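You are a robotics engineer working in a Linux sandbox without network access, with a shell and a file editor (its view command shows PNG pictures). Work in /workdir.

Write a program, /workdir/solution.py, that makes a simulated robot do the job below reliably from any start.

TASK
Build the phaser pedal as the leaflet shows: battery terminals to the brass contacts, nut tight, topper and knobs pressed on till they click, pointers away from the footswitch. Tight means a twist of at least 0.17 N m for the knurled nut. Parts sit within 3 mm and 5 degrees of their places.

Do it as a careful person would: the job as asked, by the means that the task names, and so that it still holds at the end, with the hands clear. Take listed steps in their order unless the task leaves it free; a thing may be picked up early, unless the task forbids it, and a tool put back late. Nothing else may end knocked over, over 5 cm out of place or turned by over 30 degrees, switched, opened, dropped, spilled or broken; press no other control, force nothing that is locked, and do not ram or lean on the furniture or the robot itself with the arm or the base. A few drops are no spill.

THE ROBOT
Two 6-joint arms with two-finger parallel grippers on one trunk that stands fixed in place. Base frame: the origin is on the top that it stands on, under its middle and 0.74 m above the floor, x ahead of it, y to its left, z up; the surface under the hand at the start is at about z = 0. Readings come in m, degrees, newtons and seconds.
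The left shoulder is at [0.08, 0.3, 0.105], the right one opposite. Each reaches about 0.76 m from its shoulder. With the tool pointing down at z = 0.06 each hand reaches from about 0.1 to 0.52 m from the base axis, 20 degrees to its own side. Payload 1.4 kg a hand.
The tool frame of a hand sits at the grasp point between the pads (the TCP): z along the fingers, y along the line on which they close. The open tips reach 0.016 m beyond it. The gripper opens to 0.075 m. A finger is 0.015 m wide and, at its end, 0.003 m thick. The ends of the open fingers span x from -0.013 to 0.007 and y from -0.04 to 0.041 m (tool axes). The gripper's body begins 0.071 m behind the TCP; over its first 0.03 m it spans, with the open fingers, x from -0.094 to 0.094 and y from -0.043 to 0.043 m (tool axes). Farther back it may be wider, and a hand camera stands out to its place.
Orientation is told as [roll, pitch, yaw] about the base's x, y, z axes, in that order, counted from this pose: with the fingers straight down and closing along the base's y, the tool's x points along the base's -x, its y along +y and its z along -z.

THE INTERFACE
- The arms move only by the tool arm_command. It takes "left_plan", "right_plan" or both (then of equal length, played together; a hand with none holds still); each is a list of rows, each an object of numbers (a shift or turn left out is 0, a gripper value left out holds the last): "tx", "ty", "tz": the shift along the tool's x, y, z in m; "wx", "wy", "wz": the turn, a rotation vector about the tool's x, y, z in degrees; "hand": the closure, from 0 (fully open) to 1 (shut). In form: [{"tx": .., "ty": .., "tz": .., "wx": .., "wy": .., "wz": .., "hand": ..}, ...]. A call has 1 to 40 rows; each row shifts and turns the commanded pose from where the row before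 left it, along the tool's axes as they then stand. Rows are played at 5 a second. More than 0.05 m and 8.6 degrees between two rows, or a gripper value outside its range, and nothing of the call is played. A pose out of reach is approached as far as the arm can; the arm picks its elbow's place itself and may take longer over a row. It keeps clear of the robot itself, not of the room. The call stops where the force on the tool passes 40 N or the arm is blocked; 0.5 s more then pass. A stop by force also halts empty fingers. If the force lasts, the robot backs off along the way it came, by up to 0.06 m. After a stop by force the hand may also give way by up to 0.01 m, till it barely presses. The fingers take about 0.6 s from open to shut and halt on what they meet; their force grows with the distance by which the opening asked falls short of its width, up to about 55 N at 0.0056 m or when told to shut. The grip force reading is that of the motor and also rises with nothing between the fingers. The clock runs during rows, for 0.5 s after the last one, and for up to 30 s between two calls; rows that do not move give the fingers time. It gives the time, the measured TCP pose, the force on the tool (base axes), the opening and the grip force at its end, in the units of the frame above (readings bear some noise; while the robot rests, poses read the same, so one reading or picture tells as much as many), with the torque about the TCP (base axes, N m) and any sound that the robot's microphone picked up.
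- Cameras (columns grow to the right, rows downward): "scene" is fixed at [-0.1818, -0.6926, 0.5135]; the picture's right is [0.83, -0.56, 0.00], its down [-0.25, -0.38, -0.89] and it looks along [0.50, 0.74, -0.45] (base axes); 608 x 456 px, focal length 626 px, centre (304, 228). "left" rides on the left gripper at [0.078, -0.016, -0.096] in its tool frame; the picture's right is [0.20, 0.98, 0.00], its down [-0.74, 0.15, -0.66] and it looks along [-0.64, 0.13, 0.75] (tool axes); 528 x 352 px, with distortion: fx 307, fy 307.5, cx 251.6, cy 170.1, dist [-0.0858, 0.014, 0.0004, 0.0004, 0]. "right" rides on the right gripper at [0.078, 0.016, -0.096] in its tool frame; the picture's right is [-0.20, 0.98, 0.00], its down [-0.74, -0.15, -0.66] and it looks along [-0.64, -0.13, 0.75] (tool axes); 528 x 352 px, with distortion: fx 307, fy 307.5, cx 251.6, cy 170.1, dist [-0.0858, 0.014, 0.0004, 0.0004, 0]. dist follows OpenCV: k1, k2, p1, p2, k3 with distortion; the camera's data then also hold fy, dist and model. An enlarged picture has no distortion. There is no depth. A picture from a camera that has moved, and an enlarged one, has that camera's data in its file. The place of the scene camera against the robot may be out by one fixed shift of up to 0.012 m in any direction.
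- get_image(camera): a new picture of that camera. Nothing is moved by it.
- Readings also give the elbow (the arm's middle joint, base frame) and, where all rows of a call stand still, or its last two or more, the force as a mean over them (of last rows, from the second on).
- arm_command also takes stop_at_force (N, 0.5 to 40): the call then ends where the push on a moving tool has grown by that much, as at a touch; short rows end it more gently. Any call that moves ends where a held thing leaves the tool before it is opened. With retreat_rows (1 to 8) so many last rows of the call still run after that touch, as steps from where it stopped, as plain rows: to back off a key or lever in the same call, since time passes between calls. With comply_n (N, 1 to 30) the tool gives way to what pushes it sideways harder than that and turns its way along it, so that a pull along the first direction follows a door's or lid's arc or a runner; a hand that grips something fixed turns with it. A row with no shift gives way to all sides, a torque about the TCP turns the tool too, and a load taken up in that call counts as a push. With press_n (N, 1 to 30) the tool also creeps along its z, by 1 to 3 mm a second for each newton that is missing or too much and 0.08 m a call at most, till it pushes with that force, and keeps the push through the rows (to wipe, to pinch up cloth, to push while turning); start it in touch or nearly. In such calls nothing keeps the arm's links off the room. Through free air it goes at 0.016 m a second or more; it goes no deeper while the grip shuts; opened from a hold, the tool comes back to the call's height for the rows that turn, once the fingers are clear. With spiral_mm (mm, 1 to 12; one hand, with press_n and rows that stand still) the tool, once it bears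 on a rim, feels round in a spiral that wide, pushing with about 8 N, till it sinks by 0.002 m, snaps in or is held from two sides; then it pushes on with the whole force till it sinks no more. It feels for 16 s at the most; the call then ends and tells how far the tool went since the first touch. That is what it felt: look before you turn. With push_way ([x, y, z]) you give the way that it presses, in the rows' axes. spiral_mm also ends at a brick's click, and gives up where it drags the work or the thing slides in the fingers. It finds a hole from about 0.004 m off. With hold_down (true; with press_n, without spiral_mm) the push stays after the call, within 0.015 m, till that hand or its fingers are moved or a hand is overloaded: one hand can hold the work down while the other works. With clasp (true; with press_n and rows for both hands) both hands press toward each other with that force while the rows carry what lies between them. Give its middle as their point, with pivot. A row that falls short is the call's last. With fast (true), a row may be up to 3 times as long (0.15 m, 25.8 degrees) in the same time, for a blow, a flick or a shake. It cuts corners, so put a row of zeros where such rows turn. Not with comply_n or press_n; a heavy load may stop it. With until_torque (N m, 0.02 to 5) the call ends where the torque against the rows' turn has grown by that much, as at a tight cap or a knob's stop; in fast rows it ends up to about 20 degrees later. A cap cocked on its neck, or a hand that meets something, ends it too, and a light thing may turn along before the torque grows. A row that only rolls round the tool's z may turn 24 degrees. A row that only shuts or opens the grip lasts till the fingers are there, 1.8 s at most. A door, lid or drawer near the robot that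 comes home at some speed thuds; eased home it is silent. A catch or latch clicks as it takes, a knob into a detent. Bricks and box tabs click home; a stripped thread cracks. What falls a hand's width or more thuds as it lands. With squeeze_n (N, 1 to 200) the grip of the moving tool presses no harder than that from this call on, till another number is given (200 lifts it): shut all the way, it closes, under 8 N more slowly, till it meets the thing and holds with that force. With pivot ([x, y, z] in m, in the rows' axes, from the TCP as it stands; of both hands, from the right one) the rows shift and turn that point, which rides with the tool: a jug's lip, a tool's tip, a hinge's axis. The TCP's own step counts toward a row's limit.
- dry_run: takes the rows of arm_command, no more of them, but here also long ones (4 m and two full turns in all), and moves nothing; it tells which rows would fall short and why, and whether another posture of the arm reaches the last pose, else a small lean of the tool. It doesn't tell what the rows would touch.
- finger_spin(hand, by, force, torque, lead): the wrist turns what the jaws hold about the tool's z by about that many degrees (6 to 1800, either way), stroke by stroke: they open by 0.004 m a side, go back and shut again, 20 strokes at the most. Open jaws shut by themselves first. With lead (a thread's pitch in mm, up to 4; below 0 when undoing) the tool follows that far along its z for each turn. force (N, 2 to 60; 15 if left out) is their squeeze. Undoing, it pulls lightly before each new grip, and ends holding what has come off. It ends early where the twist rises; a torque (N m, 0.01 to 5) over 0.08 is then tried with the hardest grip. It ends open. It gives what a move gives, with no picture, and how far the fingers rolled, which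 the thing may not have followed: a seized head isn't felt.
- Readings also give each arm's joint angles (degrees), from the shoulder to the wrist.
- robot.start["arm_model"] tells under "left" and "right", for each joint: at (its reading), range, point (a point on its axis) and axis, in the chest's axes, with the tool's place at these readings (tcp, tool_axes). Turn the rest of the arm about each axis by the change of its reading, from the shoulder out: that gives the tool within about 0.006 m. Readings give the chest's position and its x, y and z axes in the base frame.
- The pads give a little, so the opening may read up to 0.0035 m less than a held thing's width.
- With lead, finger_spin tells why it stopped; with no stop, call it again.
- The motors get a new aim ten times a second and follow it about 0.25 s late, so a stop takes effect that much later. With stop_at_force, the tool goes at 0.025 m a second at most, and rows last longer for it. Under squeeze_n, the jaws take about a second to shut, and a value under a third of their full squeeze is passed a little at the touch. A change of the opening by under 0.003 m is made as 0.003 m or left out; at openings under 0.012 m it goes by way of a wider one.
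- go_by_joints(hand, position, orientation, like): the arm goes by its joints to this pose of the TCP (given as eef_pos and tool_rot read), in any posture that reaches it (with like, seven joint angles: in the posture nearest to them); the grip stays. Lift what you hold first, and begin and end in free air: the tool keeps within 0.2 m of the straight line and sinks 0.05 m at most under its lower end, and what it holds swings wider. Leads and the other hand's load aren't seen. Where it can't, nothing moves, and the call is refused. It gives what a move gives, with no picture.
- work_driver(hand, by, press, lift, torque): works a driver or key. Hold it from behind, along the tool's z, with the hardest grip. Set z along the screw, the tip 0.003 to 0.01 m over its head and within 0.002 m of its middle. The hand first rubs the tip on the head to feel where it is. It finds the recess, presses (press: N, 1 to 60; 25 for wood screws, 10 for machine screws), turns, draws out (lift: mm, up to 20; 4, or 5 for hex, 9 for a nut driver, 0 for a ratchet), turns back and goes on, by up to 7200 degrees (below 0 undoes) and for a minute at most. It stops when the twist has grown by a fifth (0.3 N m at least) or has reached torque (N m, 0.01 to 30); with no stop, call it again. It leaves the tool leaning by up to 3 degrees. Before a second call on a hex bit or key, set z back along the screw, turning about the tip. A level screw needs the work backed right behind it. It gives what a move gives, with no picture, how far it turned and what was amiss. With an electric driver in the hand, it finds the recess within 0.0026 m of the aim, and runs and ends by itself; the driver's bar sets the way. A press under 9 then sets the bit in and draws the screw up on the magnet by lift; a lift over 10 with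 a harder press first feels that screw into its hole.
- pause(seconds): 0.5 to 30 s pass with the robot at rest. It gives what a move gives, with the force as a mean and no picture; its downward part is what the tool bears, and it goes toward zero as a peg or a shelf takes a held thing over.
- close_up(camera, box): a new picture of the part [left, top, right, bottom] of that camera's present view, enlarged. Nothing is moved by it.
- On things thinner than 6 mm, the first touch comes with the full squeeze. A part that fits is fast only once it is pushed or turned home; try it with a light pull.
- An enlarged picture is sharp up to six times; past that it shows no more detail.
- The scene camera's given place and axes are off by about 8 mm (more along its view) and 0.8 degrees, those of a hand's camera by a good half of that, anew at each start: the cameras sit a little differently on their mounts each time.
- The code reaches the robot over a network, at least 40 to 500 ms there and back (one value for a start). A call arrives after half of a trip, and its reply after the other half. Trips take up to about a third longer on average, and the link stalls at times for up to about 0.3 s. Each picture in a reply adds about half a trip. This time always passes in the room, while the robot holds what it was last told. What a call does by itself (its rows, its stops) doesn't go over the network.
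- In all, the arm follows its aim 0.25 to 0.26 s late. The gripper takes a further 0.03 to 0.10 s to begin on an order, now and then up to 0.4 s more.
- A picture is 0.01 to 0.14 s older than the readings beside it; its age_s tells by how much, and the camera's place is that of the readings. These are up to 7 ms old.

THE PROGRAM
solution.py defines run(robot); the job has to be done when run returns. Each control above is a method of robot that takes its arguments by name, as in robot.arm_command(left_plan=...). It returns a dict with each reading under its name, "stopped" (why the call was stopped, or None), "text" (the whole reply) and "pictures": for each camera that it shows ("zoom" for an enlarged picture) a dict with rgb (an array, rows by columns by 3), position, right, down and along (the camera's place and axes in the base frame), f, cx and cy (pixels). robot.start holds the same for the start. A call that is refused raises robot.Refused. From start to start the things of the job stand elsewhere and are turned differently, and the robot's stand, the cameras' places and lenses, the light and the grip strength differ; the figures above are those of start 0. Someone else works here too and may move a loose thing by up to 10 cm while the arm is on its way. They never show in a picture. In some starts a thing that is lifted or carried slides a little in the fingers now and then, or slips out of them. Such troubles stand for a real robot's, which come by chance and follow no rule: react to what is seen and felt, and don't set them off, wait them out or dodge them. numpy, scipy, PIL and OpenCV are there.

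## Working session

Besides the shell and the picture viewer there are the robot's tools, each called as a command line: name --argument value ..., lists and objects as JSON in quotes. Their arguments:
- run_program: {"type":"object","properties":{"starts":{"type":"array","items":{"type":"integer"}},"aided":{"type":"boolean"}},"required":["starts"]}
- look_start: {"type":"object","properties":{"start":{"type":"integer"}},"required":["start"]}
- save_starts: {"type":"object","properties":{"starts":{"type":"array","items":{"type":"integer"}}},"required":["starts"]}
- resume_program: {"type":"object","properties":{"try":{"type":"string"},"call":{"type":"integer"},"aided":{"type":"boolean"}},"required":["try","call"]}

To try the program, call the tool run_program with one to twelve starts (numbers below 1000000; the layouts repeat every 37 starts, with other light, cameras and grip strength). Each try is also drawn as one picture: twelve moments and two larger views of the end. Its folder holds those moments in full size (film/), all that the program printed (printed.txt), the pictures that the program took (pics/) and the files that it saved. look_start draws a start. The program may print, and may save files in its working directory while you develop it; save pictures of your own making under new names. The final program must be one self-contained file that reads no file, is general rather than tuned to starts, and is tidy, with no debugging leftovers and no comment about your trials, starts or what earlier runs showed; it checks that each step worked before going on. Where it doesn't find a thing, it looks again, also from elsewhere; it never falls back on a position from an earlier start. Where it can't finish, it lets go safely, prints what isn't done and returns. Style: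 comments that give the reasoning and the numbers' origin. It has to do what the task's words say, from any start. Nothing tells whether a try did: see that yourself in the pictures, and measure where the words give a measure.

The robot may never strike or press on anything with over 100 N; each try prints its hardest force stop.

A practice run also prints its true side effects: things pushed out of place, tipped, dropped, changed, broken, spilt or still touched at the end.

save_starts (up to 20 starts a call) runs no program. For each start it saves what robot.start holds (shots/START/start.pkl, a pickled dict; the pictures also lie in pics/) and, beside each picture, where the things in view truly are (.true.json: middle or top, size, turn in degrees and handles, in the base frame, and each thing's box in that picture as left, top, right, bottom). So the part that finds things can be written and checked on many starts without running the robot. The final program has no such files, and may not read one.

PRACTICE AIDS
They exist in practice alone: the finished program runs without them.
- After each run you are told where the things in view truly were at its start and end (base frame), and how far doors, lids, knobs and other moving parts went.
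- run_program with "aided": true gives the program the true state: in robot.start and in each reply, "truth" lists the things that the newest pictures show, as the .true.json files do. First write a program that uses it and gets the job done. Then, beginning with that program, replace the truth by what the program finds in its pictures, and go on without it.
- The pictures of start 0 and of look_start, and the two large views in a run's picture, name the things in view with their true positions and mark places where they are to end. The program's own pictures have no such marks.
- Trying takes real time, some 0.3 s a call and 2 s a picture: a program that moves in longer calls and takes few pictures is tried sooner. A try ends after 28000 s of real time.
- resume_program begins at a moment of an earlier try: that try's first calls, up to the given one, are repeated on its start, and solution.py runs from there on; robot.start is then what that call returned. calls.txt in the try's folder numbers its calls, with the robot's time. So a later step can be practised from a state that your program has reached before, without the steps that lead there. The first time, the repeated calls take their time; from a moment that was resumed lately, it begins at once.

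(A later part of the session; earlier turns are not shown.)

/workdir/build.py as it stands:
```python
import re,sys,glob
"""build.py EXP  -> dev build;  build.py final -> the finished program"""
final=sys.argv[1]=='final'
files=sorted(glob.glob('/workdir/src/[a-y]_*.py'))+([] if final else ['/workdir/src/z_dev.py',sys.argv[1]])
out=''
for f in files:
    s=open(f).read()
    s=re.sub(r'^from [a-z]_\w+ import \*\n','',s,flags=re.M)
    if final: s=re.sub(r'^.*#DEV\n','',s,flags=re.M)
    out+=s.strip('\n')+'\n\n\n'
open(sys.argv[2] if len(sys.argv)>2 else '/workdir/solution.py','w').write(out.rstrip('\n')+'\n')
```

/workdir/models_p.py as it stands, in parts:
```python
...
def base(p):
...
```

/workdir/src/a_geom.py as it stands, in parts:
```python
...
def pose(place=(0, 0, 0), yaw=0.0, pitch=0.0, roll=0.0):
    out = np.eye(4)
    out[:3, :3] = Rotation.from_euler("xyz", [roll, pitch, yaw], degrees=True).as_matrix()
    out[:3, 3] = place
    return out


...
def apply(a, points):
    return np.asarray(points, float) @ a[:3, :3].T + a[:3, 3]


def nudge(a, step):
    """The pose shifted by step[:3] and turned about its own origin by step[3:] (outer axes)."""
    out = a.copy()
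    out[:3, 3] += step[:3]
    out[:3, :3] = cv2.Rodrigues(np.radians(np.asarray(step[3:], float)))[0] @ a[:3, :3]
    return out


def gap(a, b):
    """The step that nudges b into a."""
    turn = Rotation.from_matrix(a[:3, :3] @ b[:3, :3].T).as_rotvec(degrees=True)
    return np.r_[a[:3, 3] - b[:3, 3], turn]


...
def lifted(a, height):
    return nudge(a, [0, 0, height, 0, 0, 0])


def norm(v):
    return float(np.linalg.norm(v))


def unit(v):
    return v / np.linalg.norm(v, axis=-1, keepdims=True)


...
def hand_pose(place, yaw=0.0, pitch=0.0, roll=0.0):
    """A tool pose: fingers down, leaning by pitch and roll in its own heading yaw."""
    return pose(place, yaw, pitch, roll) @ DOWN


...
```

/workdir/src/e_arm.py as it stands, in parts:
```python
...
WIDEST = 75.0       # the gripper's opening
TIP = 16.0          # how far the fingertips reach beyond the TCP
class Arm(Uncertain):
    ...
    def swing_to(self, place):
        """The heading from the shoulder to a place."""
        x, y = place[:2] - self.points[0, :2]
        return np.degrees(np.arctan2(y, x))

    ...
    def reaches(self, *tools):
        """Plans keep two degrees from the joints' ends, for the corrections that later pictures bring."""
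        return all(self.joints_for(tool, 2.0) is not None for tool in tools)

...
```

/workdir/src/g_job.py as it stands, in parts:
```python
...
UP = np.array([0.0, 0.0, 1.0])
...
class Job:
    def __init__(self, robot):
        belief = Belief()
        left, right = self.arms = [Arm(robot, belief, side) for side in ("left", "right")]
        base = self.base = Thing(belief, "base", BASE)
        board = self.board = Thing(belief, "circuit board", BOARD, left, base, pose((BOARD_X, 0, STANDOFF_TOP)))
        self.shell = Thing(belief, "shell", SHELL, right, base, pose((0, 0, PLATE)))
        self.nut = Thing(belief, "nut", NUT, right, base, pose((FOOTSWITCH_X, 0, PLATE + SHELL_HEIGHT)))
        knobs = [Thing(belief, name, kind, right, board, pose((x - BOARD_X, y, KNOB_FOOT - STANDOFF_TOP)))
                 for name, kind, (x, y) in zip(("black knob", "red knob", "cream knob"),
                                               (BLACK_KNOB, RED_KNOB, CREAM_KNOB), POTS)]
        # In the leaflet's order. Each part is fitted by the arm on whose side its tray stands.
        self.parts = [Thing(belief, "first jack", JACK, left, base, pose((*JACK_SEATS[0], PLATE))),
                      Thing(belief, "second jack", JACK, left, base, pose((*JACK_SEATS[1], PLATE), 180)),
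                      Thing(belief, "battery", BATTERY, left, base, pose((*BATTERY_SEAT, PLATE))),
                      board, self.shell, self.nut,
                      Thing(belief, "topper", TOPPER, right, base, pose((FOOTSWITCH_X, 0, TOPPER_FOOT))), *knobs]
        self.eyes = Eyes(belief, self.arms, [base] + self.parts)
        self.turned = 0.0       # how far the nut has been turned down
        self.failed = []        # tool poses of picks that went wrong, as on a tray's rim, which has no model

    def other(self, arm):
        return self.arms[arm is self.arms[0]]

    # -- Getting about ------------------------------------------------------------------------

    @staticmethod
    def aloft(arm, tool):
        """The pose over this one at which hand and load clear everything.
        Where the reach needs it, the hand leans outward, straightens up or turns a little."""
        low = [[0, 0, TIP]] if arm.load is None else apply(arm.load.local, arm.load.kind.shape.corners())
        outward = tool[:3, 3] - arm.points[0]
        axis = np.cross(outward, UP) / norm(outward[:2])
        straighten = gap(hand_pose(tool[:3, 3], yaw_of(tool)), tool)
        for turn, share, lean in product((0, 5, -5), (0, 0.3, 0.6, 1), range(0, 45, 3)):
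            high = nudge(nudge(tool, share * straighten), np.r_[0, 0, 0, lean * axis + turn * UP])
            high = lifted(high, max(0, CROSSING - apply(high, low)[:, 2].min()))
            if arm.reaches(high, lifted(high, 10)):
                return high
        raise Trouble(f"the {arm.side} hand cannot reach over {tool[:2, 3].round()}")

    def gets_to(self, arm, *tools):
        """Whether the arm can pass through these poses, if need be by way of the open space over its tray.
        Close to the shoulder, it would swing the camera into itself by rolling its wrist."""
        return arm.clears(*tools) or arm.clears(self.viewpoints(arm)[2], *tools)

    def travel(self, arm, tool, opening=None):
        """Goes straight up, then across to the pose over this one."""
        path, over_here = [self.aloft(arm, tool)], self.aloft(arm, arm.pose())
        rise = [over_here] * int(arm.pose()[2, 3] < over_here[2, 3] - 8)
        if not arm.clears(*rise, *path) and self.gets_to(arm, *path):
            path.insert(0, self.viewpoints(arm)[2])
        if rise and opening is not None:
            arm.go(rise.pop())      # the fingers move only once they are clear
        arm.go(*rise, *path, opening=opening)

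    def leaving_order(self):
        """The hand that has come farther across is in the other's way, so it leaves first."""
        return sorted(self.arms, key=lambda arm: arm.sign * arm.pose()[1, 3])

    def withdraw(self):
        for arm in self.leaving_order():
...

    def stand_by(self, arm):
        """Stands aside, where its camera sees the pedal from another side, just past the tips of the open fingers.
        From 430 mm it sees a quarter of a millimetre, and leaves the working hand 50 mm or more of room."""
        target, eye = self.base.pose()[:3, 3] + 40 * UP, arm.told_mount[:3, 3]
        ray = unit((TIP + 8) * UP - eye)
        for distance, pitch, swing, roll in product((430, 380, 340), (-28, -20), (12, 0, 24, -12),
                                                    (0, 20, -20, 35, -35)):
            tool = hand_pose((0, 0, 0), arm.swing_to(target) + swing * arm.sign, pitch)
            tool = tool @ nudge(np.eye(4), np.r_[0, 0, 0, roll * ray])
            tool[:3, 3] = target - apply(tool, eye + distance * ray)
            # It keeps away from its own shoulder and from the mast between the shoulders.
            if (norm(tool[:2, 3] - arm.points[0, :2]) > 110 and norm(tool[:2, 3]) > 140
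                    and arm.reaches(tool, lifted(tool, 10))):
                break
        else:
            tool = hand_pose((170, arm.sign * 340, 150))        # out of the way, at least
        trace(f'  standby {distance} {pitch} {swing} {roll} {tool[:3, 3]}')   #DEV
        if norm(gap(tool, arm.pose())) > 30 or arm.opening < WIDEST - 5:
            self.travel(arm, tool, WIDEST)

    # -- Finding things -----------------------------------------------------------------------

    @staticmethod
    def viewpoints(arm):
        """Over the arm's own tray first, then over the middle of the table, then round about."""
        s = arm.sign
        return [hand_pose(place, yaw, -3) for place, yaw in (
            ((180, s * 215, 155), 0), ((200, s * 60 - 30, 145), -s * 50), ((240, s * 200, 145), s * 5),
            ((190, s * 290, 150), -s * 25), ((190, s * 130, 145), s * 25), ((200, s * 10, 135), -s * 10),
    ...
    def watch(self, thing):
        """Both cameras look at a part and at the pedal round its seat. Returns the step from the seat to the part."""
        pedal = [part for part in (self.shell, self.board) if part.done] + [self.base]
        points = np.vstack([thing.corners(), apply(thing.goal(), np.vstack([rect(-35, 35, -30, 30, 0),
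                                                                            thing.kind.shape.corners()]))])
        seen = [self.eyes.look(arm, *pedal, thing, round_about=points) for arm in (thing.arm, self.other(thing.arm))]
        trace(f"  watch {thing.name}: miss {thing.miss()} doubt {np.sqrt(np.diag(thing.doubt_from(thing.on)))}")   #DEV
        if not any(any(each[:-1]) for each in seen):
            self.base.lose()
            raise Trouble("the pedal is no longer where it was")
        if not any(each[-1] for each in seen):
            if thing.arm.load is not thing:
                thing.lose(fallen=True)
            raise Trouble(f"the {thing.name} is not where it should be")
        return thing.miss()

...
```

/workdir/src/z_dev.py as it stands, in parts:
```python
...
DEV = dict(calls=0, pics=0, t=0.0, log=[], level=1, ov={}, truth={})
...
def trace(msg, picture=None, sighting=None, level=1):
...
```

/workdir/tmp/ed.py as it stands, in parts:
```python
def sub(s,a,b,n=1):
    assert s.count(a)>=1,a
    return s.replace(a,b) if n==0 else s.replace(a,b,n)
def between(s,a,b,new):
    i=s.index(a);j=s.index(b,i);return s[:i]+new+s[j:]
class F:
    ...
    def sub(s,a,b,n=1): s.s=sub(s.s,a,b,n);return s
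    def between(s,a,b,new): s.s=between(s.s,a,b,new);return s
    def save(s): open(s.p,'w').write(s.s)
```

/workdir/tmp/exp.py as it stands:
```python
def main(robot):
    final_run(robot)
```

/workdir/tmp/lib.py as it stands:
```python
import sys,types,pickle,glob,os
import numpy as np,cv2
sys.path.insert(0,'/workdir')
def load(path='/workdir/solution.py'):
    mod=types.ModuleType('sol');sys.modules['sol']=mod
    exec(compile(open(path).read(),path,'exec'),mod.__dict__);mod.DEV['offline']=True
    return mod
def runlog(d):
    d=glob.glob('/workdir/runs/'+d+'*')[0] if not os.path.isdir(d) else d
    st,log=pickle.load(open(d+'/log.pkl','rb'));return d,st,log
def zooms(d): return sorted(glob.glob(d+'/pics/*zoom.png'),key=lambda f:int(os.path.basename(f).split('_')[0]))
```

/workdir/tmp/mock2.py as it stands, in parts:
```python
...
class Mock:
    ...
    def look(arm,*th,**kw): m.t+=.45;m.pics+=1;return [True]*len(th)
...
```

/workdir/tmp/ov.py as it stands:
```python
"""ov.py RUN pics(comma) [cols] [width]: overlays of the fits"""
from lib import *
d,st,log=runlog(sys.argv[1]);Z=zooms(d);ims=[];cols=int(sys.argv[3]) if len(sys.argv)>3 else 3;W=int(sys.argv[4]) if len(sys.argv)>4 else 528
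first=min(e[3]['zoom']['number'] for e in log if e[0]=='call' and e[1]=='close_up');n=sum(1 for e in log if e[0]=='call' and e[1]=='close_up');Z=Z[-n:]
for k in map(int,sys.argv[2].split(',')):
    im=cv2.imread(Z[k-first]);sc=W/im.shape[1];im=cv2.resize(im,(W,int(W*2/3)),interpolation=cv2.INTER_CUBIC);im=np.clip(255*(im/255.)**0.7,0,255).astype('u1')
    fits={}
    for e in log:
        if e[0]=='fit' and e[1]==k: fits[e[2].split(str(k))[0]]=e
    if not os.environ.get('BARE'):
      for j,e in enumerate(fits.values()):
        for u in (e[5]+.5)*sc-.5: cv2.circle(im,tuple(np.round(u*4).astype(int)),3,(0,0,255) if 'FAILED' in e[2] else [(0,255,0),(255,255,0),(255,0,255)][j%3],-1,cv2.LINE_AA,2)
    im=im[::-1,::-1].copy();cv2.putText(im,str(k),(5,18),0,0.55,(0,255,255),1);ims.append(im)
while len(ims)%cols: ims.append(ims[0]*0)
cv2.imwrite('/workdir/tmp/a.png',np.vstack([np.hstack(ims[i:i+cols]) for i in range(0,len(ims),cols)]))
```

```bash
cd /workdir && cp -r src tmp/src_v7 && cat tmp/ed.py && cd tmp && python3 - <<'E'
from ed import *
f=F('g')
f.between('''    def stand_by(self, arm):''','''    # -- Finding things''','''    @staticmethod
    def post_for(arm, target):
        """A pose aside, from which the camera sees a place just past the tips of the open fingers.
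        From 430 mm it sees a quarter of a millimetre, and leaves the working hand 50 mm or more of room."""
        eye = arm.told_mount[:3, 3]
        ray = unit((TIP + 8) * UP - eye)
        for distance, pitch, swing, roll in product((430, 380, 340), (-28, -20), (12, 0, 24, -12),
                                                    (0, 20, -20, 35, -35)):
            tool = hand_pose((0, 0, 0), arm.swing_to(target) + swing * arm.sign, pitch)
            tool = tool @ nudge(np.eye(4), np.r_[0, 0, 0, roll * ray])
            tool[:3, 3] = target - apply(tool, eye + distance * ray)
            # It keeps away from its own shoulder and from the mast between the shoulders.
            if (norm(tool[:2, 3] - arm.points[0, :2]) > 110 and norm(tool[:2, 3]) > 140
                    and arm.reaches(tool, lifted(tool, 10))):
                trace(f'  standby {distance} {pitch} {swing} {roll} {tool[:3, 3]}')   #DEV
                return tool
        return hand_pose((170, arm.sign * 340, 150))        # out of the way, at least

    def stand_by(self, arm):
        """The idle hand watches the pedal from another side. It keeps its post, where its errors are known by now."""
        target = self.base.pose()[:3, 3] + 40 * UP
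        if arm not in self.posts or norm(target - self.posts[arm][0]) > 15:
            self.posts[arm] = target, self.post_for(arm, target)
        post = self.posts[arm][1]
        if norm(gap(post, arm.pose())) > 30 or arm.opening < WIDEST - 5:
            self.travel(arm, post, WIDEST)

''')
f.sub('''        self.failed = []        # tool poses''','''        self.posts = {}         # for each arm, the place that it was to watch and the pose from which it did
        self.failed = []        # tool poses''')
f.save()
E
cd .. && sed -n 98,128p src/g_job.py
```

```text
def sub(s,a,b,n=1):
    assert s.count(a)>=1,a
    return s.replace(a,b) if n==0 else s.replace(a,b,n)
def between(s,a,b,new):
    i=s.index(a);j=s.index(b,i);return s[:i]+new+s[j:]
class F:
    def __init__(s,n):
        import glob;s.p=glob.glob(f'/workdir/src/{n}_*.py')[0];s.s=open(s.p).read()
    def sub(s,a,b,n=1): s.s=sub(s.s,a,b,n);return s
    def between(s,a,b,new): s.s=between(s.s,a,b,new);return s
    def save(s): open(s.p,'w').write(s.s)
        """A pose aside, from which the camera sees a place just past the tips of the open fingers.
        From 430 mm it sees a quarter of a millimetre, and leaves the working hand 50 mm or more of room."""
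        eye = arm.told_mount[:3, 3]
        ray = unit((TIP + 8) * UP - eye)
        for distance, pitch, swing, roll in product((430, 380, 340), (-28, -20), (12, 0, 24, -12),
                                                    (0, 20, -20, 35, -35)):
            tool = hand_pose((0, 0, 0), arm.swing_to(target) + swing * arm.sign, pitch)
            tool = tool @ nudge(np.eye(4), np.r_[0, 0, 0, roll * ray])
            tool[:3, 3] = target - apply(tool, eye + distance * ray)
            # It keeps away from its own shoulder and from the mast between the shoulders.
            if (norm(tool[:2, 3] - arm.points[0, :2]) > 110 and norm(tool[:2, 3]) > 140
                    and arm.reaches(tool, lifted(tool, 10))):
                trace(f'  standby {distance} {pitch} {swing} {roll} {tool[:3, 3]}')   #DEV
                return tool
        return hand_pose((170, arm.sign * 340, 150))        # out of the way, at least

    def stand_by(self, arm):
        """The idle hand watches the pedal from another side. It keeps its post, where its errors are known by now."""
        target = self.base.pose()[:3, 3] + 40 * UP
        if arm not in self.posts or norm(target - self.posts[arm][0]) > 15:
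            self.posts[arm] = target, self.post_for(arm, target)
        post = self.posts[arm][1]
        if norm(gap(post, arm.pose())) > 30 or arm.opening < WIDEST - 5:
            self.travel(arm, post, WIDEST)

    # -- Finding things -----------------------------------------------------------------------

    @staticmethod
    def viewpoints(arm):
        """Over the arm's own tray first, then over the middle of the table, then round about."""
        s = arm.sign
```

```bash
cd /workdir && ls runs | tail -30; grep -h "board" runs/039_start185/trace.txt | head -60 | cut -c1-200
```

```text
038_start160
038_start161
038_start162
038_start163
038_start165
038_start166
039_start155
039_start157
039_start161
039_start185
039_start186
039_start187
039_start188
039_start189
039_start190
039_start191
039_start192
039_start193
040_start194
040_start195
040_start196
040_start197
040_start198
040_start199
040_start200
040_start201
040_start202
040_start203
040_start204
040_start229
  3   3.0    found circuit board l2 0.48/0.81 at [192.35 156.61  12.18] 4.7
 20  29.2      rival circuit board 0.72 s5 -> 0.73 s3 len 419 d[ 0.4  -2.64  1.8   0.11 -0.08  0.76]
 20  29.2    see circuit board r15 0.39/0.72 s5 len 420 d[ 0.55 -1.34  0.78  0.12 -0.04  0.36]
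 26  38.0    see circuit board l16 0.25/0.83 s3 len 75 d[-0.13 -0.4   0.7  -0.24  0.01  0.04]
 65  80.2    see circuit board l37 0.47/0.76 s7 len 561 d[-0.22 -0.09 -0.12 -0.06 -0.26 -0.07]
101 116.5    see circuit board l55 0.49/0.76 s5 len 937 d[ 0.15  0.15 -0.12 -0.02  0.25 -0.13]
130 144.4   grip circuit board 0 0 14
133 150.5      rival circuit board 0.71 s3 -> 0.72 s3 len 821 d[-0.33 -0.13 -0.61 -0.37  0.25  0.09]
133 150.5    see circuit board l71 0.51/0.71 s3 len 821 d[-0.34 -0.14 -0.62 -0.36  0.25  0.06]
134 150.5    see circuit board l72 0.53/0.77 s2 len 801 d[ 0.18 -0.02 -0.39  0.06  0.02  0.08]
134 150.5   pick circuit board: miss [ -0.39   0.88 -78.81] F 0.9
136 152.9    see circuit board l73 0.52/0.77 s2 len 823 d[-0.42 -0.4  -0.38 -0.08  0.09 -0.07]
136 152.9   pick circuit board: miss [ -0.42  -0.76 -47.49] F 0.5
138 155.1    see circuit board l74 0.48/0.77 s6 len 844 d[-1.13 -0.68  0.04 -0.01  0.06 -0.11]
138 155.1   pick circuit board: miss [-1.29  0.17  0.25] F 0.7
139 157.2   gripped circuit board: opening 45.3
140 157.2    see circuit board l75 0.53/0.77 s0 len 793 d[-0.08 -0.28  0.24 -0.09 -0.02 -0.39]
140 157.2   held circuit board: [ 0.83  0.33 -1.87  0.13 -0.17  0.47]
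143 161.5    see circuit board l76 0.52/0.75 s1 len 794 d[ 0.1   0.01 -0.14 -0.02  0.   -0.03]
144 161.5    see circuit board r77 0.43/0.69 s5 len 546 d[ 0.29  0.86 -0.48  0.55 -0.01 -0.16]
144 161.5   watch circuit board: miss [ 0.23 -1.38 62.52 -1.83 -2.33 -0.03] doubt [0.64 0.41 0.31 0.13 0.14 0.16]
146 164.1    see circuit board l78 0.52/0.75 s1 len 792 d[ 0.    0.01 -0.04 -0.02  0.01 -0.03]
147 164.1    see circuit board r79 0.47/0.75 s3 len 559 d[ 0.2   0.14 -0.35  0.1   0.04 -0.09]
147 164.1   watch circuit board: miss [-0.29 -0.16 19.2   0.1   0.22 -0.01] doubt [0.12 0.09 0.11 0.1  0.11 0.1 ]
149 166.3    see circuit board l80 0.52/0.75 s0 len 793 d[ 0.03  0.   -0.03  0.    0.02 -0.01]
150 166.3    see circuit board r81 0.31/0.73 s143 len 570 d[-0.38  1.02 -0.61 -0.2  -0.18  0.02] FAILED
150 166.3   watch circuit board: miss [ 1.01  0.13 11.9   0.18  0.28 -0.08] doubt [0.12 0.1  0.26 0.13 0.14 0.11]
152 168.4    see circuit board l82 0.52/0.75 s0 len 792 d[ 0.02 -0.   -0.05 -0.03  0.03 -0.01]
153 168.4    see circuit board r83 0.31/0.75 s134 len 575 d[-0.12  1.06 -0.91 -0.21 -0.06  0.07] FAILED
153 168.4   watch circuit board: miss [-0.59  1.05  7.88  0.41  0.27 -0.12] doubt [0.11 0.11 0.28 0.15 0.16 0.11]
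155 170.6    see circuit board l84 0.52/0.75 s0 len 793 d[ 0.02 -0.   -0.04  0.    0.01 -0.01]
156 170.6    see circuit board r85 0.30/0.75 s137 len 576 d[-0.29  1.03 -0.72 -0.23 -0.24  0.04] FAILED
156 170.6   watch circuit board: miss [ 0.89 -0.06 10.39 -0.12 -0.16 -0.04] doubt [0.12 0.11 0.28 0.16 0.17 0.11]
157 174.0   lowered circuit board to 0.0: [ 0.72 -0.55  0.06 -0.24 -0.27  0.05] F 0.0
159 175.6    see circuit board l86 0.51/0.74 s0 len 777 d[ 0.04 -0.01  0.03 -0.01  0.09 -0.04]
160 175.6    see circuit board r87 0.34/0.75 s125 len 570 d[-0.37  1.   -0.76 -0.13  0.11  0.11] FAILED
160 175.6   watch circuit board: miss [ 0.9   0.02  0.22  0.16 -0.37  0.23] doubt [0.15 0.1  0.32 0.21 0.23 0.16]
160 175.6 CHECKPOINT in circuit board at call 160
164 180.7      rival circuit board 0.77 s38 -> 0.77 s5 len 790 d[ 3.27 -1.39 -0.35 -0.11 -0.28 -0.06]
164 180.7    see circuit board l88 0.38/0.77 s38 len 790 d[ 3.22 -1.38 -0.25 -0.08 -0.24 -0.06]
165 180.7      rival circuit board 0.37 s26 -> 0.75 s6 len 687 d[-3.35  1.23 -0.57  0.49  0.57  0.12] SWITCH
165 180.7    see circuit board r89 0.46/0.75 s6 len 687 d[-3.35  1.23 -0.57  0.49  0.57  0.12]
165 180.7   watch circuit board: miss [ 0.4   0.22 -0.34  0.48 -0.17  0.34] doubt [0.71 0.45 0.47 0.14 0.14 0.18]
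165 180.7  done circuit board [ 0.4   0.22 -0.34  0.48 -0.17  0.34]
165 180.7 CHECKPOINT done circuit board at call 165
199 215.4      rival circuit board 0.76 s19 -> 0.76 s6 len 382 d[ 0.65 -4.02  5.29 -0.54  0.54 -0.01]
199 215.4    see circuit board l104 0.32/0.76 s19 len 383 d[ 1.03 -4.3   5.16 -0.75  0.16  0.12]
202 218.1    see circuit board l106 0.23/0.77 s5 len 67 d[ 0.09  0.37 -0.28 -0.03 -0.05 -0.08]
214 232.1      rival circuit board 0.65 s2 -> 0.65 s1 len 82 d[ 0.96 -0.51 -0.8  -0.49  0.61  0.32]
214 232.1    see circuit board r111 0.23/0.65 s2 len 93 d[ 1.08 -0.1  -0.41 -0.01  0.   -0.02]
215 232.1      rival circuit board 0.67 s0 -> 0.69 s1 len 61 d[ 1.18  0.72  0.21  1.88 -2.04 -1.  ]
215 232.1    see circuit board l112 0.17/0.67 s0 len 61 d[-0.06 -0.12 -0.04  0.01 -0.01 -0.18]
219 236.9    see circuit board r113 0.22/0.78 s1 len 155 d[-0.72 -0.77  0.36 -0.14 -0.09 -0.  ]
220 236.9      rival circuit board 0.68 s2 -> 0.68 s0 len 89 d[ 0.99  0.43 -0.41  0.37 -0.18  0.42]
220 236.9    see circuit board l114 0.21/0.68 s2 len 116 d[ 0.39  0.75 -0.08  0.02 -0.01  0.21]
237 253.4      rival circuit board 0.71 s1 -> 0.72 s0 len 130 d[-0.37 -0.07  0.26 -0.59  0.05 -0.32]
237 253.4    see circuit board l122 0.24/0.71 s1 len 143 d[-0.1  -0.01  0.11 -0.06 -0.02 -0.07]
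240 255.6      rival circuit board 0.71 s0 -> 0.71 s0 len 105 d[-0.04  0.09 -0.   -0.15 -0.09 -0.4 ]
240 255.6    see circuit board l124 0.25/0.71 s0 len 136 d[-0.01  0.01  0.02 -0.05 -0.01 -0.06]
243 257.8      rival circuit board 0.67 s0 -> 0.66 s0 len 49 d[-0.25  0.6   0.47  0.06 -0.85 -0.24]
```

```bash
cd /workdir && awk '$1>=141 && $1<=166' runs/039_start185/trace.txt | grep -v "dry\|arm_command" | cut -c1-170; cd tmp; python3 ov.py 039_start185 78,80,81,88 2 700
```

```text
143 161.5    see circuit board l76 0.52/0.75 s1 len 794 d[ 0.1   0.01 -0.14 -0.02  0.   -0.03]
144 161.5    see base r77 0.40/0.79 s2 len 549 d[-0.03  0.13  0.03  0.03  0.07 -0.05]
144 161.5    see circuit board r77 0.43/0.69 s5 len 546 d[ 0.29  0.86 -0.48  0.55 -0.01 -0.16]
144 161.5   watch circuit board: miss [ 0.23 -1.38 62.52 -1.83 -2.33 -0.03] doubt [0.64 0.41 0.31 0.13 0.14 0.16]
146 164.1    see base l78 0.25/0.81 s3 len 179 d[ 0.35  0.13  0.46 -0.02  0.02 -0.24]
146 164.1    see circuit board l78 0.52/0.75 s1 len 792 d[ 0.    0.01 -0.04 -0.02  0.01 -0.03]
147 164.1    see base r79 0.40/0.78 s2 len 490 d[ 0.16  0.14 -0.06 -0.01  0.05 -0.03]
147 164.1    see circuit board r79 0.47/0.75 s3 len 559 d[ 0.2   0.14 -0.35  0.1   0.04 -0.09]
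147 164.1   watch circuit board: miss [-0.29 -0.16 19.2   0.1   0.22 -0.01] doubt [0.12 0.09 0.11 0.1  0.11 0.1 ]
149 166.3    see base l80 0.23/0.71 s23 len 182 d[-1.77  0.11 -0.1   0.02  0.03 -0.04]
149 166.3    see circuit board l80 0.52/0.75 s0 len 793 d[ 0.03  0.   -0.03  0.    0.02 -0.01]
150 166.3    see base r81 0.37/0.78 s2 len 413 d[ 0.22  0.15 -0.1  -0.04  0.03 -0.04]
150 166.3    see circuit board r81 0.31/0.73 s143 len 570 d[-0.38  1.02 -0.61 -0.2  -0.18  0.02] FAILED
150 166.3   watch circuit board: miss [ 1.01  0.13 11.9   0.18  0.28 -0.08] doubt [0.12 0.1  0.26 0.13 0.14 0.11]
152 168.4    see base l82 0.23/0.73 s4 len 180 d[-0.71 -0.19  0.18 -0.05  0.02  0.04]
152 168.4    see circuit board l82 0.52/0.75 s0 len 792 d[ 0.02 -0.   -0.05 -0.03  0.03 -0.01]
153 168.4    see base r83 0.36/0.76 s3 len 376 d[ 0.24  0.17 -0.17 -0.06  0.03 -0.03]
153 168.4    see circuit board r83 0.31/0.75 s134 len 575 d[-0.12  1.06 -0.91 -0.21 -0.06  0.07] FAILED
153 168.4   watch circuit board: miss [-0.59  1.05  7.88  0.41  0.27 -0.12] doubt [0.11 0.11 0.28 0.15 0.16 0.11]
155 170.6    see base l84 0.23/0.74 s3 len 184 d[0.28 0.54 0.13 0.02 0.01 0.02]
155 170.6    see circuit board l84 0.52/0.75 s0 len 793 d[ 0.02 -0.   -0.04  0.    0.01 -0.01]
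156 170.6    see base r85 0.38/0.78 s2 len 417 d[ 0.08  0.16 -0.11 -0.02  0.05 -0.04]
156 170.6    see circuit board r85 0.30/0.75 s137 len 576 d[-0.29  1.03 -0.72 -0.23 -0.24  0.04] FAILED
156 170.6   watch circuit board: miss [ 0.89 -0.06 10.39 -0.12 -0.16 -0.04] doubt [0.12 0.11 0.28 0.16 0.17 0.11]
157 174.0   lowered circuit board to 0.0: [ 0.72 -0.55  0.06 -0.24 -0.27  0.05] F 0.0
159 175.6    see base l86 0.26/0.76 s11 len 236 d[ 0.32 -0.22 -1.37 -0.23  0.19 -0.25]
159 175.6    see circuit board l86 0.51/0.74 s0 len 777 d[ 0.04 -0.01  0.03 -0.01  0.09 -0.04]
160 175.6    see base r87 0.32/0.77 s2 len 300 d[ 0.16  0.33 -0.16 -0.06 -0.01  0.09]
160 175.6    see circuit board r87 0.34/0.75 s125 len 570 d[-0.37  1.   -0.76 -0.13  0.11  0.11] FAILED
160 175.6   watch circuit board: miss [ 0.9   0.02  0.22  0.16 -0.37  0.23] doubt [0.15 0.1  0.32 0.21 0.23 0.16]
160 175.6 CHECKPOINT in circuit board at call 160
162 179.1   standby 380 -28 12 20 [  61.12 -182.03  174.91]
164 180.7    see base l88 0.23/0.71 s7 len 211 d[-1.98  0.38  1.41 -0.14  0.19  0.24]
164 180.7      rival circuit board 0.77 s38 -> 0.77 s5 len 790 d[ 3.27 -1.39 -0.35 -0.11 -0.28 -0.06]
164 180.7    see circuit board l88 0.38/0.77 s38 len 790 d[ 3.22 -1.38 -0.25 -0.08 -0.24 -0.06]
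165 180.7    see base r89 0.33/0.73 s3 len 329 d[ 0.87  0.02 -0.18 -0.05  0.03 -0.19]
165 180.7      rival circuit board 0.37 s26 -> 0.75 s6 len 687 d[-3.35  1.23 -0.57  0.49  0.57  0.12] SWITCH
165 180.7    see circuit board r89 0.46/0.75 s6 len 687 d[-3.35  1.23 -0.57  0.49  0.57  0.12]
165 180.7   watch circuit board: miss [ 0.4   0.22 -0.34  0.48 -0.17  0.34] doubt [0.71 0.45 0.47 0.14 0.14 0.18]
165 180.7  done circuit board [ 0.4   0.22 -0.34  0.48 -0.17  0.34]
165 180.7 CHECKPOINT done circuit board at call 165
```

View /workdir/tmp/a.png

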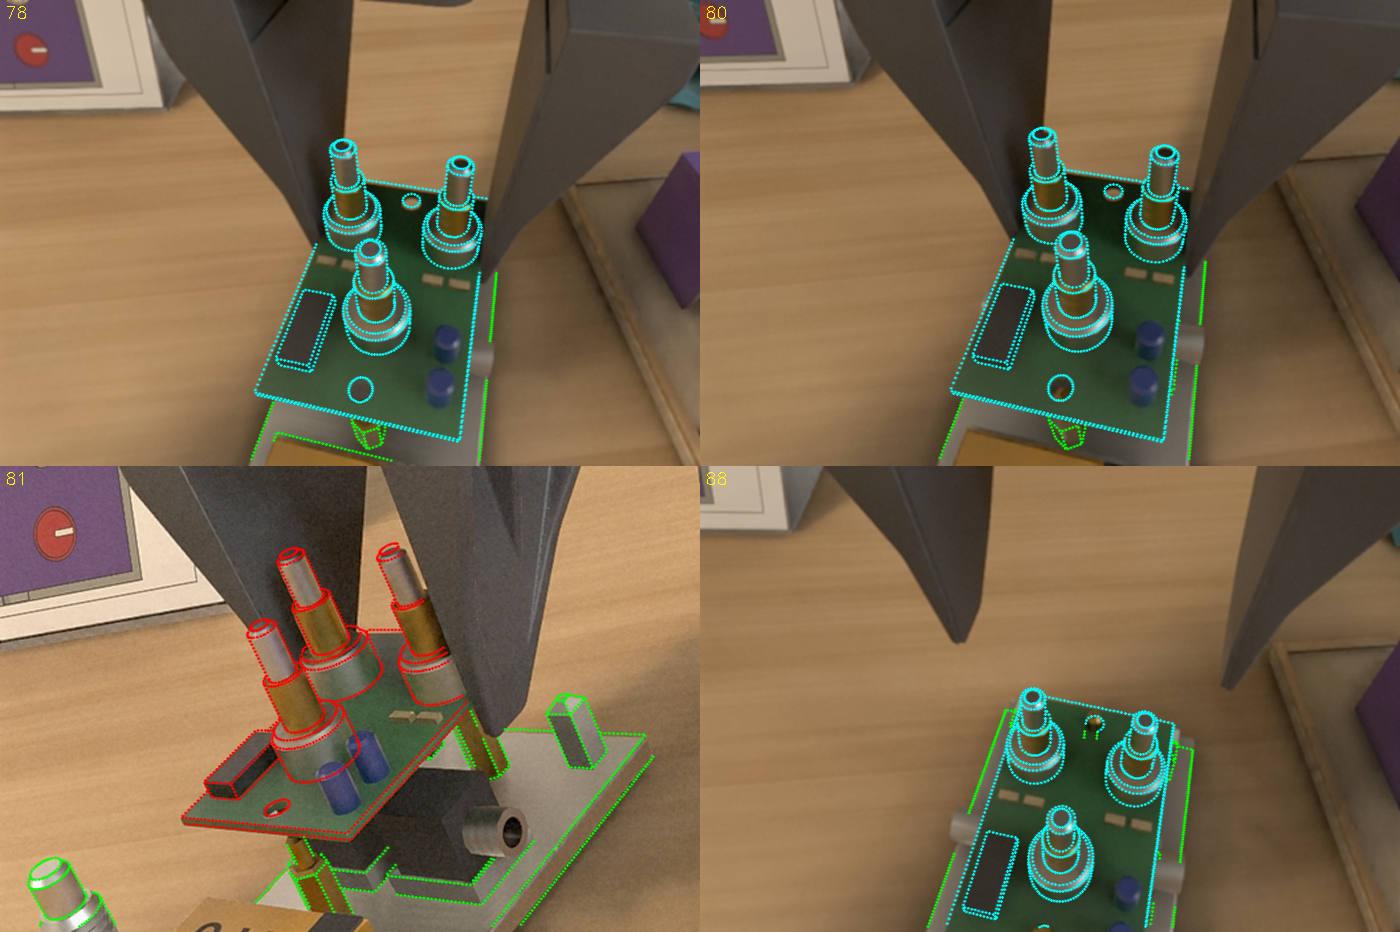

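```bash
cd /workdir && cat tmp/ov.py tmp/replay.py; sed -n 1,110p src/d_parts.py
```

```text
"""ov.py RUN pics(comma) [cols] [width]: overlays of the fits"""
from lib import *
d,st,log=runlog(sys.argv[1]);Z=zooms(d);ims=[];cols=int(sys.argv[3]) if len(sys.argv)>3 else 3;W=int(sys.argv[4]) if len(sys.argv)>4 else 528
first=min(e[3]['zoom']['number'] for e in log if e[0]=='call' and e[1]=='close_up');n=sum(1 for e in log if e[0]=='call' and e[1]=='close_up');Z=Z[-n:]
for k in map(int,sys.argv[2].split(',')):
    im=cv2.imread(Z[k-first]);sc=W/im.shape[1];im=cv2.resize(im,(W,int(W*2/3)),interpolation=cv2.INTER_CUBIC);im=np.clip(255*(im/255.)**0.7,0,255).astype('u1')
    fits={}
    for e in log:
        if e[0]=='fit' and e[1]==k: fits[e[2].split(str(k))[0]]=e
    if not os.environ.get('BARE'):
      for j,e in enumerate(fits.values()):
        for u in (e[5]+.5)*sc-.5: cv2.circle(im,tuple(np.round(u*4).astype(int)),3,(0,0,255) if 'FAILED' in e[2] else [(0,255,0),(255,255,0),(255,0,255)][j%3],-1,cv2.LINE_AA,2)
    im=im[::-1,::-1].copy();cv2.putText(im,str(k),(5,18),0,0.55,(0,255,255),1);ims.append(im)
while len(ims)%cols: ims.append(ims[0]*0)
cv2.imwrite('/workdir/tmp/a.png',np.vstack([np.hstack(ims[i:i+cols]) for i in range(0,len(ims),cols)]))
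"""replay.py RUN LEVEL MAXCALL: runs the present solution.py on a run's recorded replies (the calls are not compared)"""
from lib import *
class Done(BaseException): pass
def player(run,maxcall=10**9):
    d,st,log=runlog(run);C=[e for e in log if e[0]=='call'];Z=zooms(d)
    class P:
        start=st;Refused=KeyError;i=0;z=0
        def nxt(s,name):
            while s.i<len(C) and C[s.i][1]!=name and name!='close_up': s.z+=C[s.i][1]=='close_up';s.i+=1
            if s.i>=min(len(C),maxcall) or C[s.i][1]!=name: raise Done
            r=dict(C[s.i][3]);s.i+=1;return r
        def arm_command(s,**k): return s.nxt('arm_command')
        def close_up(s,**k):
            r=s.nxt('close_up');r['pictures']={'zoom':dict(r['zoom'],rgb=cv2.imread(Z[s.z])[...,::-1])};s.z+=1;return r
    return P()
if __name__=='__main__':
    S=load();S.DEV['level']=int(sys.argv[2])
    try: S.main(S.Recorder(player(sys.argv[1],int(sys.argv[3]))))
    except Done: pass
from a_geom import *


# ---------------------------------------------------------------------------------------------
# The kit. Sizes are measured from enlarged pictures of the parts. Each part's origin is the
# middle of its underside; x runs from the footswitch to the knobs and y to the left of that.
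# ---------------------------------------------------------------------------------------------

PLATE = 5.5                                     # the base plate's top, on which jacks, battery and shell stand
JACK_SEATS = [(28.0, -14.2), (28.0, 14.2)]
BATTERY_SEAT = (-19.0, 0.0)
STANDOFFS, STANDOFF_TOP, PIN_TOP = (3.0, 60.0), 25.6, 32.5
BOARD_X = 31.5
FOOTSWITCH_X, BUSHING_TOP = -49.0, 57.3
POTS = [(19.0, 0.0), (46.0, -14.0), (46.0, 14.0)]      # MIX, DEPTH, SPEED
SHELL_HEIGHT, NUT_WIDTH = 42.0, 24.0
TOPPER_FOOT, KNOB_FOOT = 57.9, 48.9             # where these sit once they have clicked


def add_pocket(shape, x, y, half_x, half_y, top, wall=2.06, bevel=1.12):
    outer = [rect(x - half_x, x + half_x, y - half_y, y + half_y, z) for z in (PLATE, top)]
    inner = [rect(x - half_x + wall, x + half_x - wall, y - half_y + wall, y + half_y - wall, z)
             for z in (PLATE, top - bevel)]
    for outline, weight in zip(outer + inner, (0.7, 1, 0.5, 1)):
        shape.loop(outline, weight)
    for k in range(4):
        shape.solid(*[outline[[k, (k + 1) % 4]] for outline in outer + inner])


def base_shape():
    shape = Shape()
    shape.box(-74.8, 74.8, -31.8, 31.8, 0, PLATE, (0.3, 0, 1))
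    for x, y in JACK_SEATS:
        add_pocket(shape, x, y, 10.33, 11.34, 10.47)
    add_pocket(shape, *BATTERY_SEAT, 15.53, 25.58, 11.44)
    for side in (-1, 1):
        x = BATTERY_SEAT[0] + side * 6.53
        shape.box(x - 3, x + 3, -24.9, -23.9, 11, 17.4, (0, 1, 1))
        for y in (-22.5, 22.5):
            x = side * 65.5
            shape.box(x - 3.07, x + 3.07, y - 3.07, y + 3.07, PLATE, 19.4)
            shape.prism(rect(x - 3.07, x + 3.07, y - 3.07, y + 3.07, 19.4),
                        rect(x - 1.1, x + 1.1, y - 1.1, y + 1.1, 21.5), (0, 0.5, 0.5))
    for x in STANDOFFS:
        shape.prism(ring(x, 0, PLATE, 4.18, 6), ring(x, 0, 24.3, 4.18, 6))
        shape.solid(ring(x, 0, 24.3, 4.18, 6), ring(x, 0, STANDOFF_TOP, 3.3, 6))
        shape.post(x, 0, STANDOFF_TOP, PIN_TOP - 1.5, 1.83, (0, 1, 0))
    x = FOOTSWITCH_X
    shape.box(x - 8.27, x + 8.27, -8.67, 8.67, PLATE, 42.5)
    shape.post(x, 0, 42.5, 55.4, 5.97, (1, 1, 0.5))
    shape.solid(ring(x, 0, 55.4, 5.97), ring(x, 0, BUSHING_TOP, 4.9))
    shape.post(x, 0, BUSHING_TOP, 64.1, 4.0, (0.5, 1, 0.5))
    shape.prism(ring(x, 0, 64.1, 4.0), ring(x, 0, 65.4, 3.03), (0, 0, 1))
    return shape


def jack_shape():
    shape, nose = Shape(), Shape()
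    shape.box(-8, 8, -9, 9, 0, 19.5)
    nose.post(0, 0, 0, 8.7, 5)
    nose.loop(ring(0, 0, 8.7, 3))
    return shape.add(nose, pose((0, -9, 10.2), roll=90))


def battery_shape():
    shape = Shape()
    shape.box(-12.8, 12.8, -21.1, 22.5, 0, 16.3)
    shape.loop([[-12.8, -11.4, 0], [-12.8, -11.4, 16.3], [12.8, -11.4, 16.3], [12.8, -11.4, 0]], closed=False)
    return shape


def board_shape():
    shape = Shape()
    shape.box(-34, 34, -23, 23, 0, 1.6, (0.5, 0, 1))
    for x in STANDOFFS:
        shape.loop(ring(x - BOARD_X, 0, 1.6, 2.69, 16))
    for x, y in POTS:
        x -= BOARD_X
        shape.post(x, y, 1.6, 9.8, 7.8)
        shape.prism(ring(x, y, 9.8, 7.8), ring(x, y, 11.2, 6.83), (0, 0, 0.7))
        shape.post(x, y, 11.2, 22.3, 4.23)
        shape.post(x, y, 22.3, 33, 3, (0.5, 1, 0.5))
        shape.prism(ring(x, y, 33, 3), ring(x, y, 34, 2), (0, 0, 0.7))
    shape.box(-27.1, -9.3, 12.1, 19.9, 1.6, 5.6)
    return shape


def shell_shape():
    shape = Shape()
    shape.box(-72, 72, -29.1, 29.1, 0, SHELL_HEIGHT)
    shape.loop(ring(FOOTSWITCH_X, 0, SHELL_HEIGHT, 6.57))
    for x, y in POTS:
        shape.loop(ring(x, y, SHELL_HEIGHT, 4.96))
    for y in (-29.1, 29.1):
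        shape.loop([[21.6, y, 0], [21.6, y, 17.3], [34.3, y, 17.3], [34.3, y, 0]], closed=False)
    return shape


def nut_shape():
    shape = Shape()
    shape.prism(ring(0, 0, 0, 12.63, 12), ring(0, 0, 9, 12.63, 12), (1, 0.3, 1))
    for z in (0, 9):
        shape.loop(ring(0, 0, z, 6.38))
    return shape


def topper_shape():
    shape = Shape()
    shape.post(0, 0, 0, 12, 10)
    shape.solid(ring(0, 0, 12, 10), ring(0, 0, 13.5, 6))
```

```bash
cd /workdir/tmp && python3 - <<'E'
from ed import *
f=F('g')
f.sub('''        seen = [self.eyes.look(arm, *pedal, thing, round_about=points) for arm in (thing.arm, self.other(thing.arm))]
''','''        # The board hides most of the base from its own hand's camera, which would take one edge for another
        # if the other camera had not narrowed things down first.
        first = self.other(thing.arm) if thing is self.board else thing.arm
        seen = [self.eyes.look(arm, *pedal, thing, round_about=points) for arm in (first, self.other(first))]
''')
f.save()
E
cd .. && python3 build.py tmp/exp.py && timeout 500 python3 tmp/mock2.py 0 1,5 2>&1 | tail -8
```

```text
Traceback (most recent call last):
  File "/workdir/tmp/mock2.py", line 36, in <module>
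    for k in map(int,sys.argv[2:]) if sys.argv[2:] else range(20):
             ^^^^^^^^^^^^^^^^^^^^^^^^^^^^^^^^^^^^^^^^^^^^^^^^^^^^
ValueError: invalid literal for int() with base 10: '1,5'
```

```bash
cd /workdir && timeout 500 python3 tmp/mock2.py 0 1 5 2>&1 | tail -8
```

```text
1 409 134 first -90/0/14 | secon 90/0/14 | batte -90/0/14 | circu 0/0/14 | shell 0/0/14 | nut 0/0/14 | toppe 0/0/14 | black 0/0/14
5 466 162 first -90/0/14 | secon 90/0/14 | batte -90/0/14 | circu 0/0/14 | shell 0/0/14 | nut 0/0/14 | toppe 0/0/14 | black 0/0/14 | red k 0/0/14 | cream 0/0/14
```

```bash
cd /workdir && sed -n 1,60p tmp/mock2.py
```

```text
"""kinematic mock without pictures: things are put at their true places; checks reach, rows and time"""
import pickle,numpy as np,os,sys,json,glob
os.chdir('/tmp')
M={'__name__':'sol'};import types;mod=types.ModuleType('sol');sys.modules['sol']=mod;M=mod.__dict__
exec(compile(open('/workdir/solution.py').read(),'solution.py','exec'),M);Rotation=M['Rotation'];M['DEV']['offline']=True
M['Arm'].PLAY=np.zeros(6);M['Arm'].STIFFNESS=M['Arm'].STIFFNESS*1e4;NM=M['NM'];pose=M['pose']
LAY={}
for l in open('/workdir/tmp/layouts.txt'):
    if l[0].isdigit(): k=int(l.split()[0]);LAY[k]=[]
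    else:
        n=l.split('[')[0].strip()
        if n in NM: LAY[k].append((NM[n],eval(l[l.index('['):l.index(']')+1]),float(l.split()[-1])))
class Mock:
    Refused=KeyError
    def __init__(s,k):
        s.start=pickle.load(open(f'/workdir/shots/{k}/start.pkl','rb'));s.T={};s.st=dict(s.start,text='')
        for h in('left','right'):
            r=s.start[h+'_tool_rot'];s.T[h]=M['hand_pose'](1000*np.array(s.start[h+'_eef_pos']),r[2],r[1],r[0])
        s.t=0;s.w=0;s.pics=0
    def dry_run(s,**k): return dict(text='every row is in reach',stopped=None)
    def arm_command(s,**k):
        for h in s.T:
            assert len(k.get(h+'_plan',[]))<=40
            for r in k.get(h+'_plan',[]):
                t=np.array([r[a] for a in('tx','ty','tz')]);w=np.array([r[a] for a in('wx','wy','wz')])
                F=3 if k.get('fast') else 1;assert np.linalg.norm(t)<.05*F and np.linalg.norm(w)<8.6*F,(t,w)
                D=np.eye(4);D[:3,3]=t*1000;D[:3,:3]=Rotation.from_rotvec(w,degrees=True).as_matrix();s.T[h]=s.T[h]@D;s.t+=.2
                if 'hand' in r: s.st[h+'_gripper_width']=max(0.075*(1-r['hand']),s.w/1000 if r['hand']==1 else 0)
            s.st[h+'_eef_pos']=s.T[h][:3,3]/1000;s.st[h+'_tool_rot']=Rotation.from_matrix((s.T[h]@M['DOWN'])[:3,:3]).as_euler('xyz',degrees=True)
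            if h+'_plan' in k:
                a=s.job.arms[h=='right'];q=np.zeros(7);q[a.JOINTS]=a.solve(s.T[h],a.q)[0];s.st[h+'_joint angles']=q;s.st[h+'_force']=[0,0,0]
        s.t+=.8;s.st['time_s']=s.t
        p=getattr(s,'part',None);s.st['text']='heard: snap'
        s.st['right_moment']=[0,0,max(0,0.5-p.miss()[2])*2 if p is not None and p.kind is M['NUT'] else 0]
        return dict(s.st)
for k in map(int,sys.argv[2:]) if sys.argv[2:] else range(20):
    m=Mock(k);M['DEV']['level']=int(sys.argv[1]);job=m.job=M['Job'](M['Recorder'](m))
    L=LAY[k];out=[]
    for t in job.eyes.things:
        n=t.name.split()[-1];c=[x for x in L if x[0]==n]
        if not c: continue
        L.remove(c[0]);t.put(None,pose((c[0][1][0]*1000,c[0][1][1]*1000,t.kind.stands[0]),c[0][2]+(0 if n in('nut','topper') else 90)),np.ones(6));t.found=True;t.home=t.pose()
    def look(arm,*th,**kw): m.t+=.45;m.pics+=1;return [True]*len(th)
    job.eyes.look=look;job.look_round=lambda *a:[True]
    try: job.survey()
    except M['Trouble'] as e: print(k,'survey',e);continue
    def stay_hook(): pass
    for p in job.parts:
        if not p.found or not p.on.found: continue
        m.w=p.kind.holds[0][1]
        try:
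            G=job.grip_for(p)
            if G is None: out.append("NONE "+p.name+str(job.base.pose()[:2,3])+str(round(M["yaw_of"](job.base.pose())))+str(p.pose()[:2,3]));continue
            g=G.tool
            out.append(p.name[:5]+' %d/%d'%tuple(np.round(Rotation.from_matrix((g@M['DOWN'])[:3,:3]).as_euler('xyz',degrees=True)[[2,1]]))+'/%d'%G.spare)
            m.part=p;job.fit(p)
        except M['Trouble'] as e: out.append(str(e));p.arm.load=None
    print(k,round(m.t),m.pics,' | '.join(out))
```

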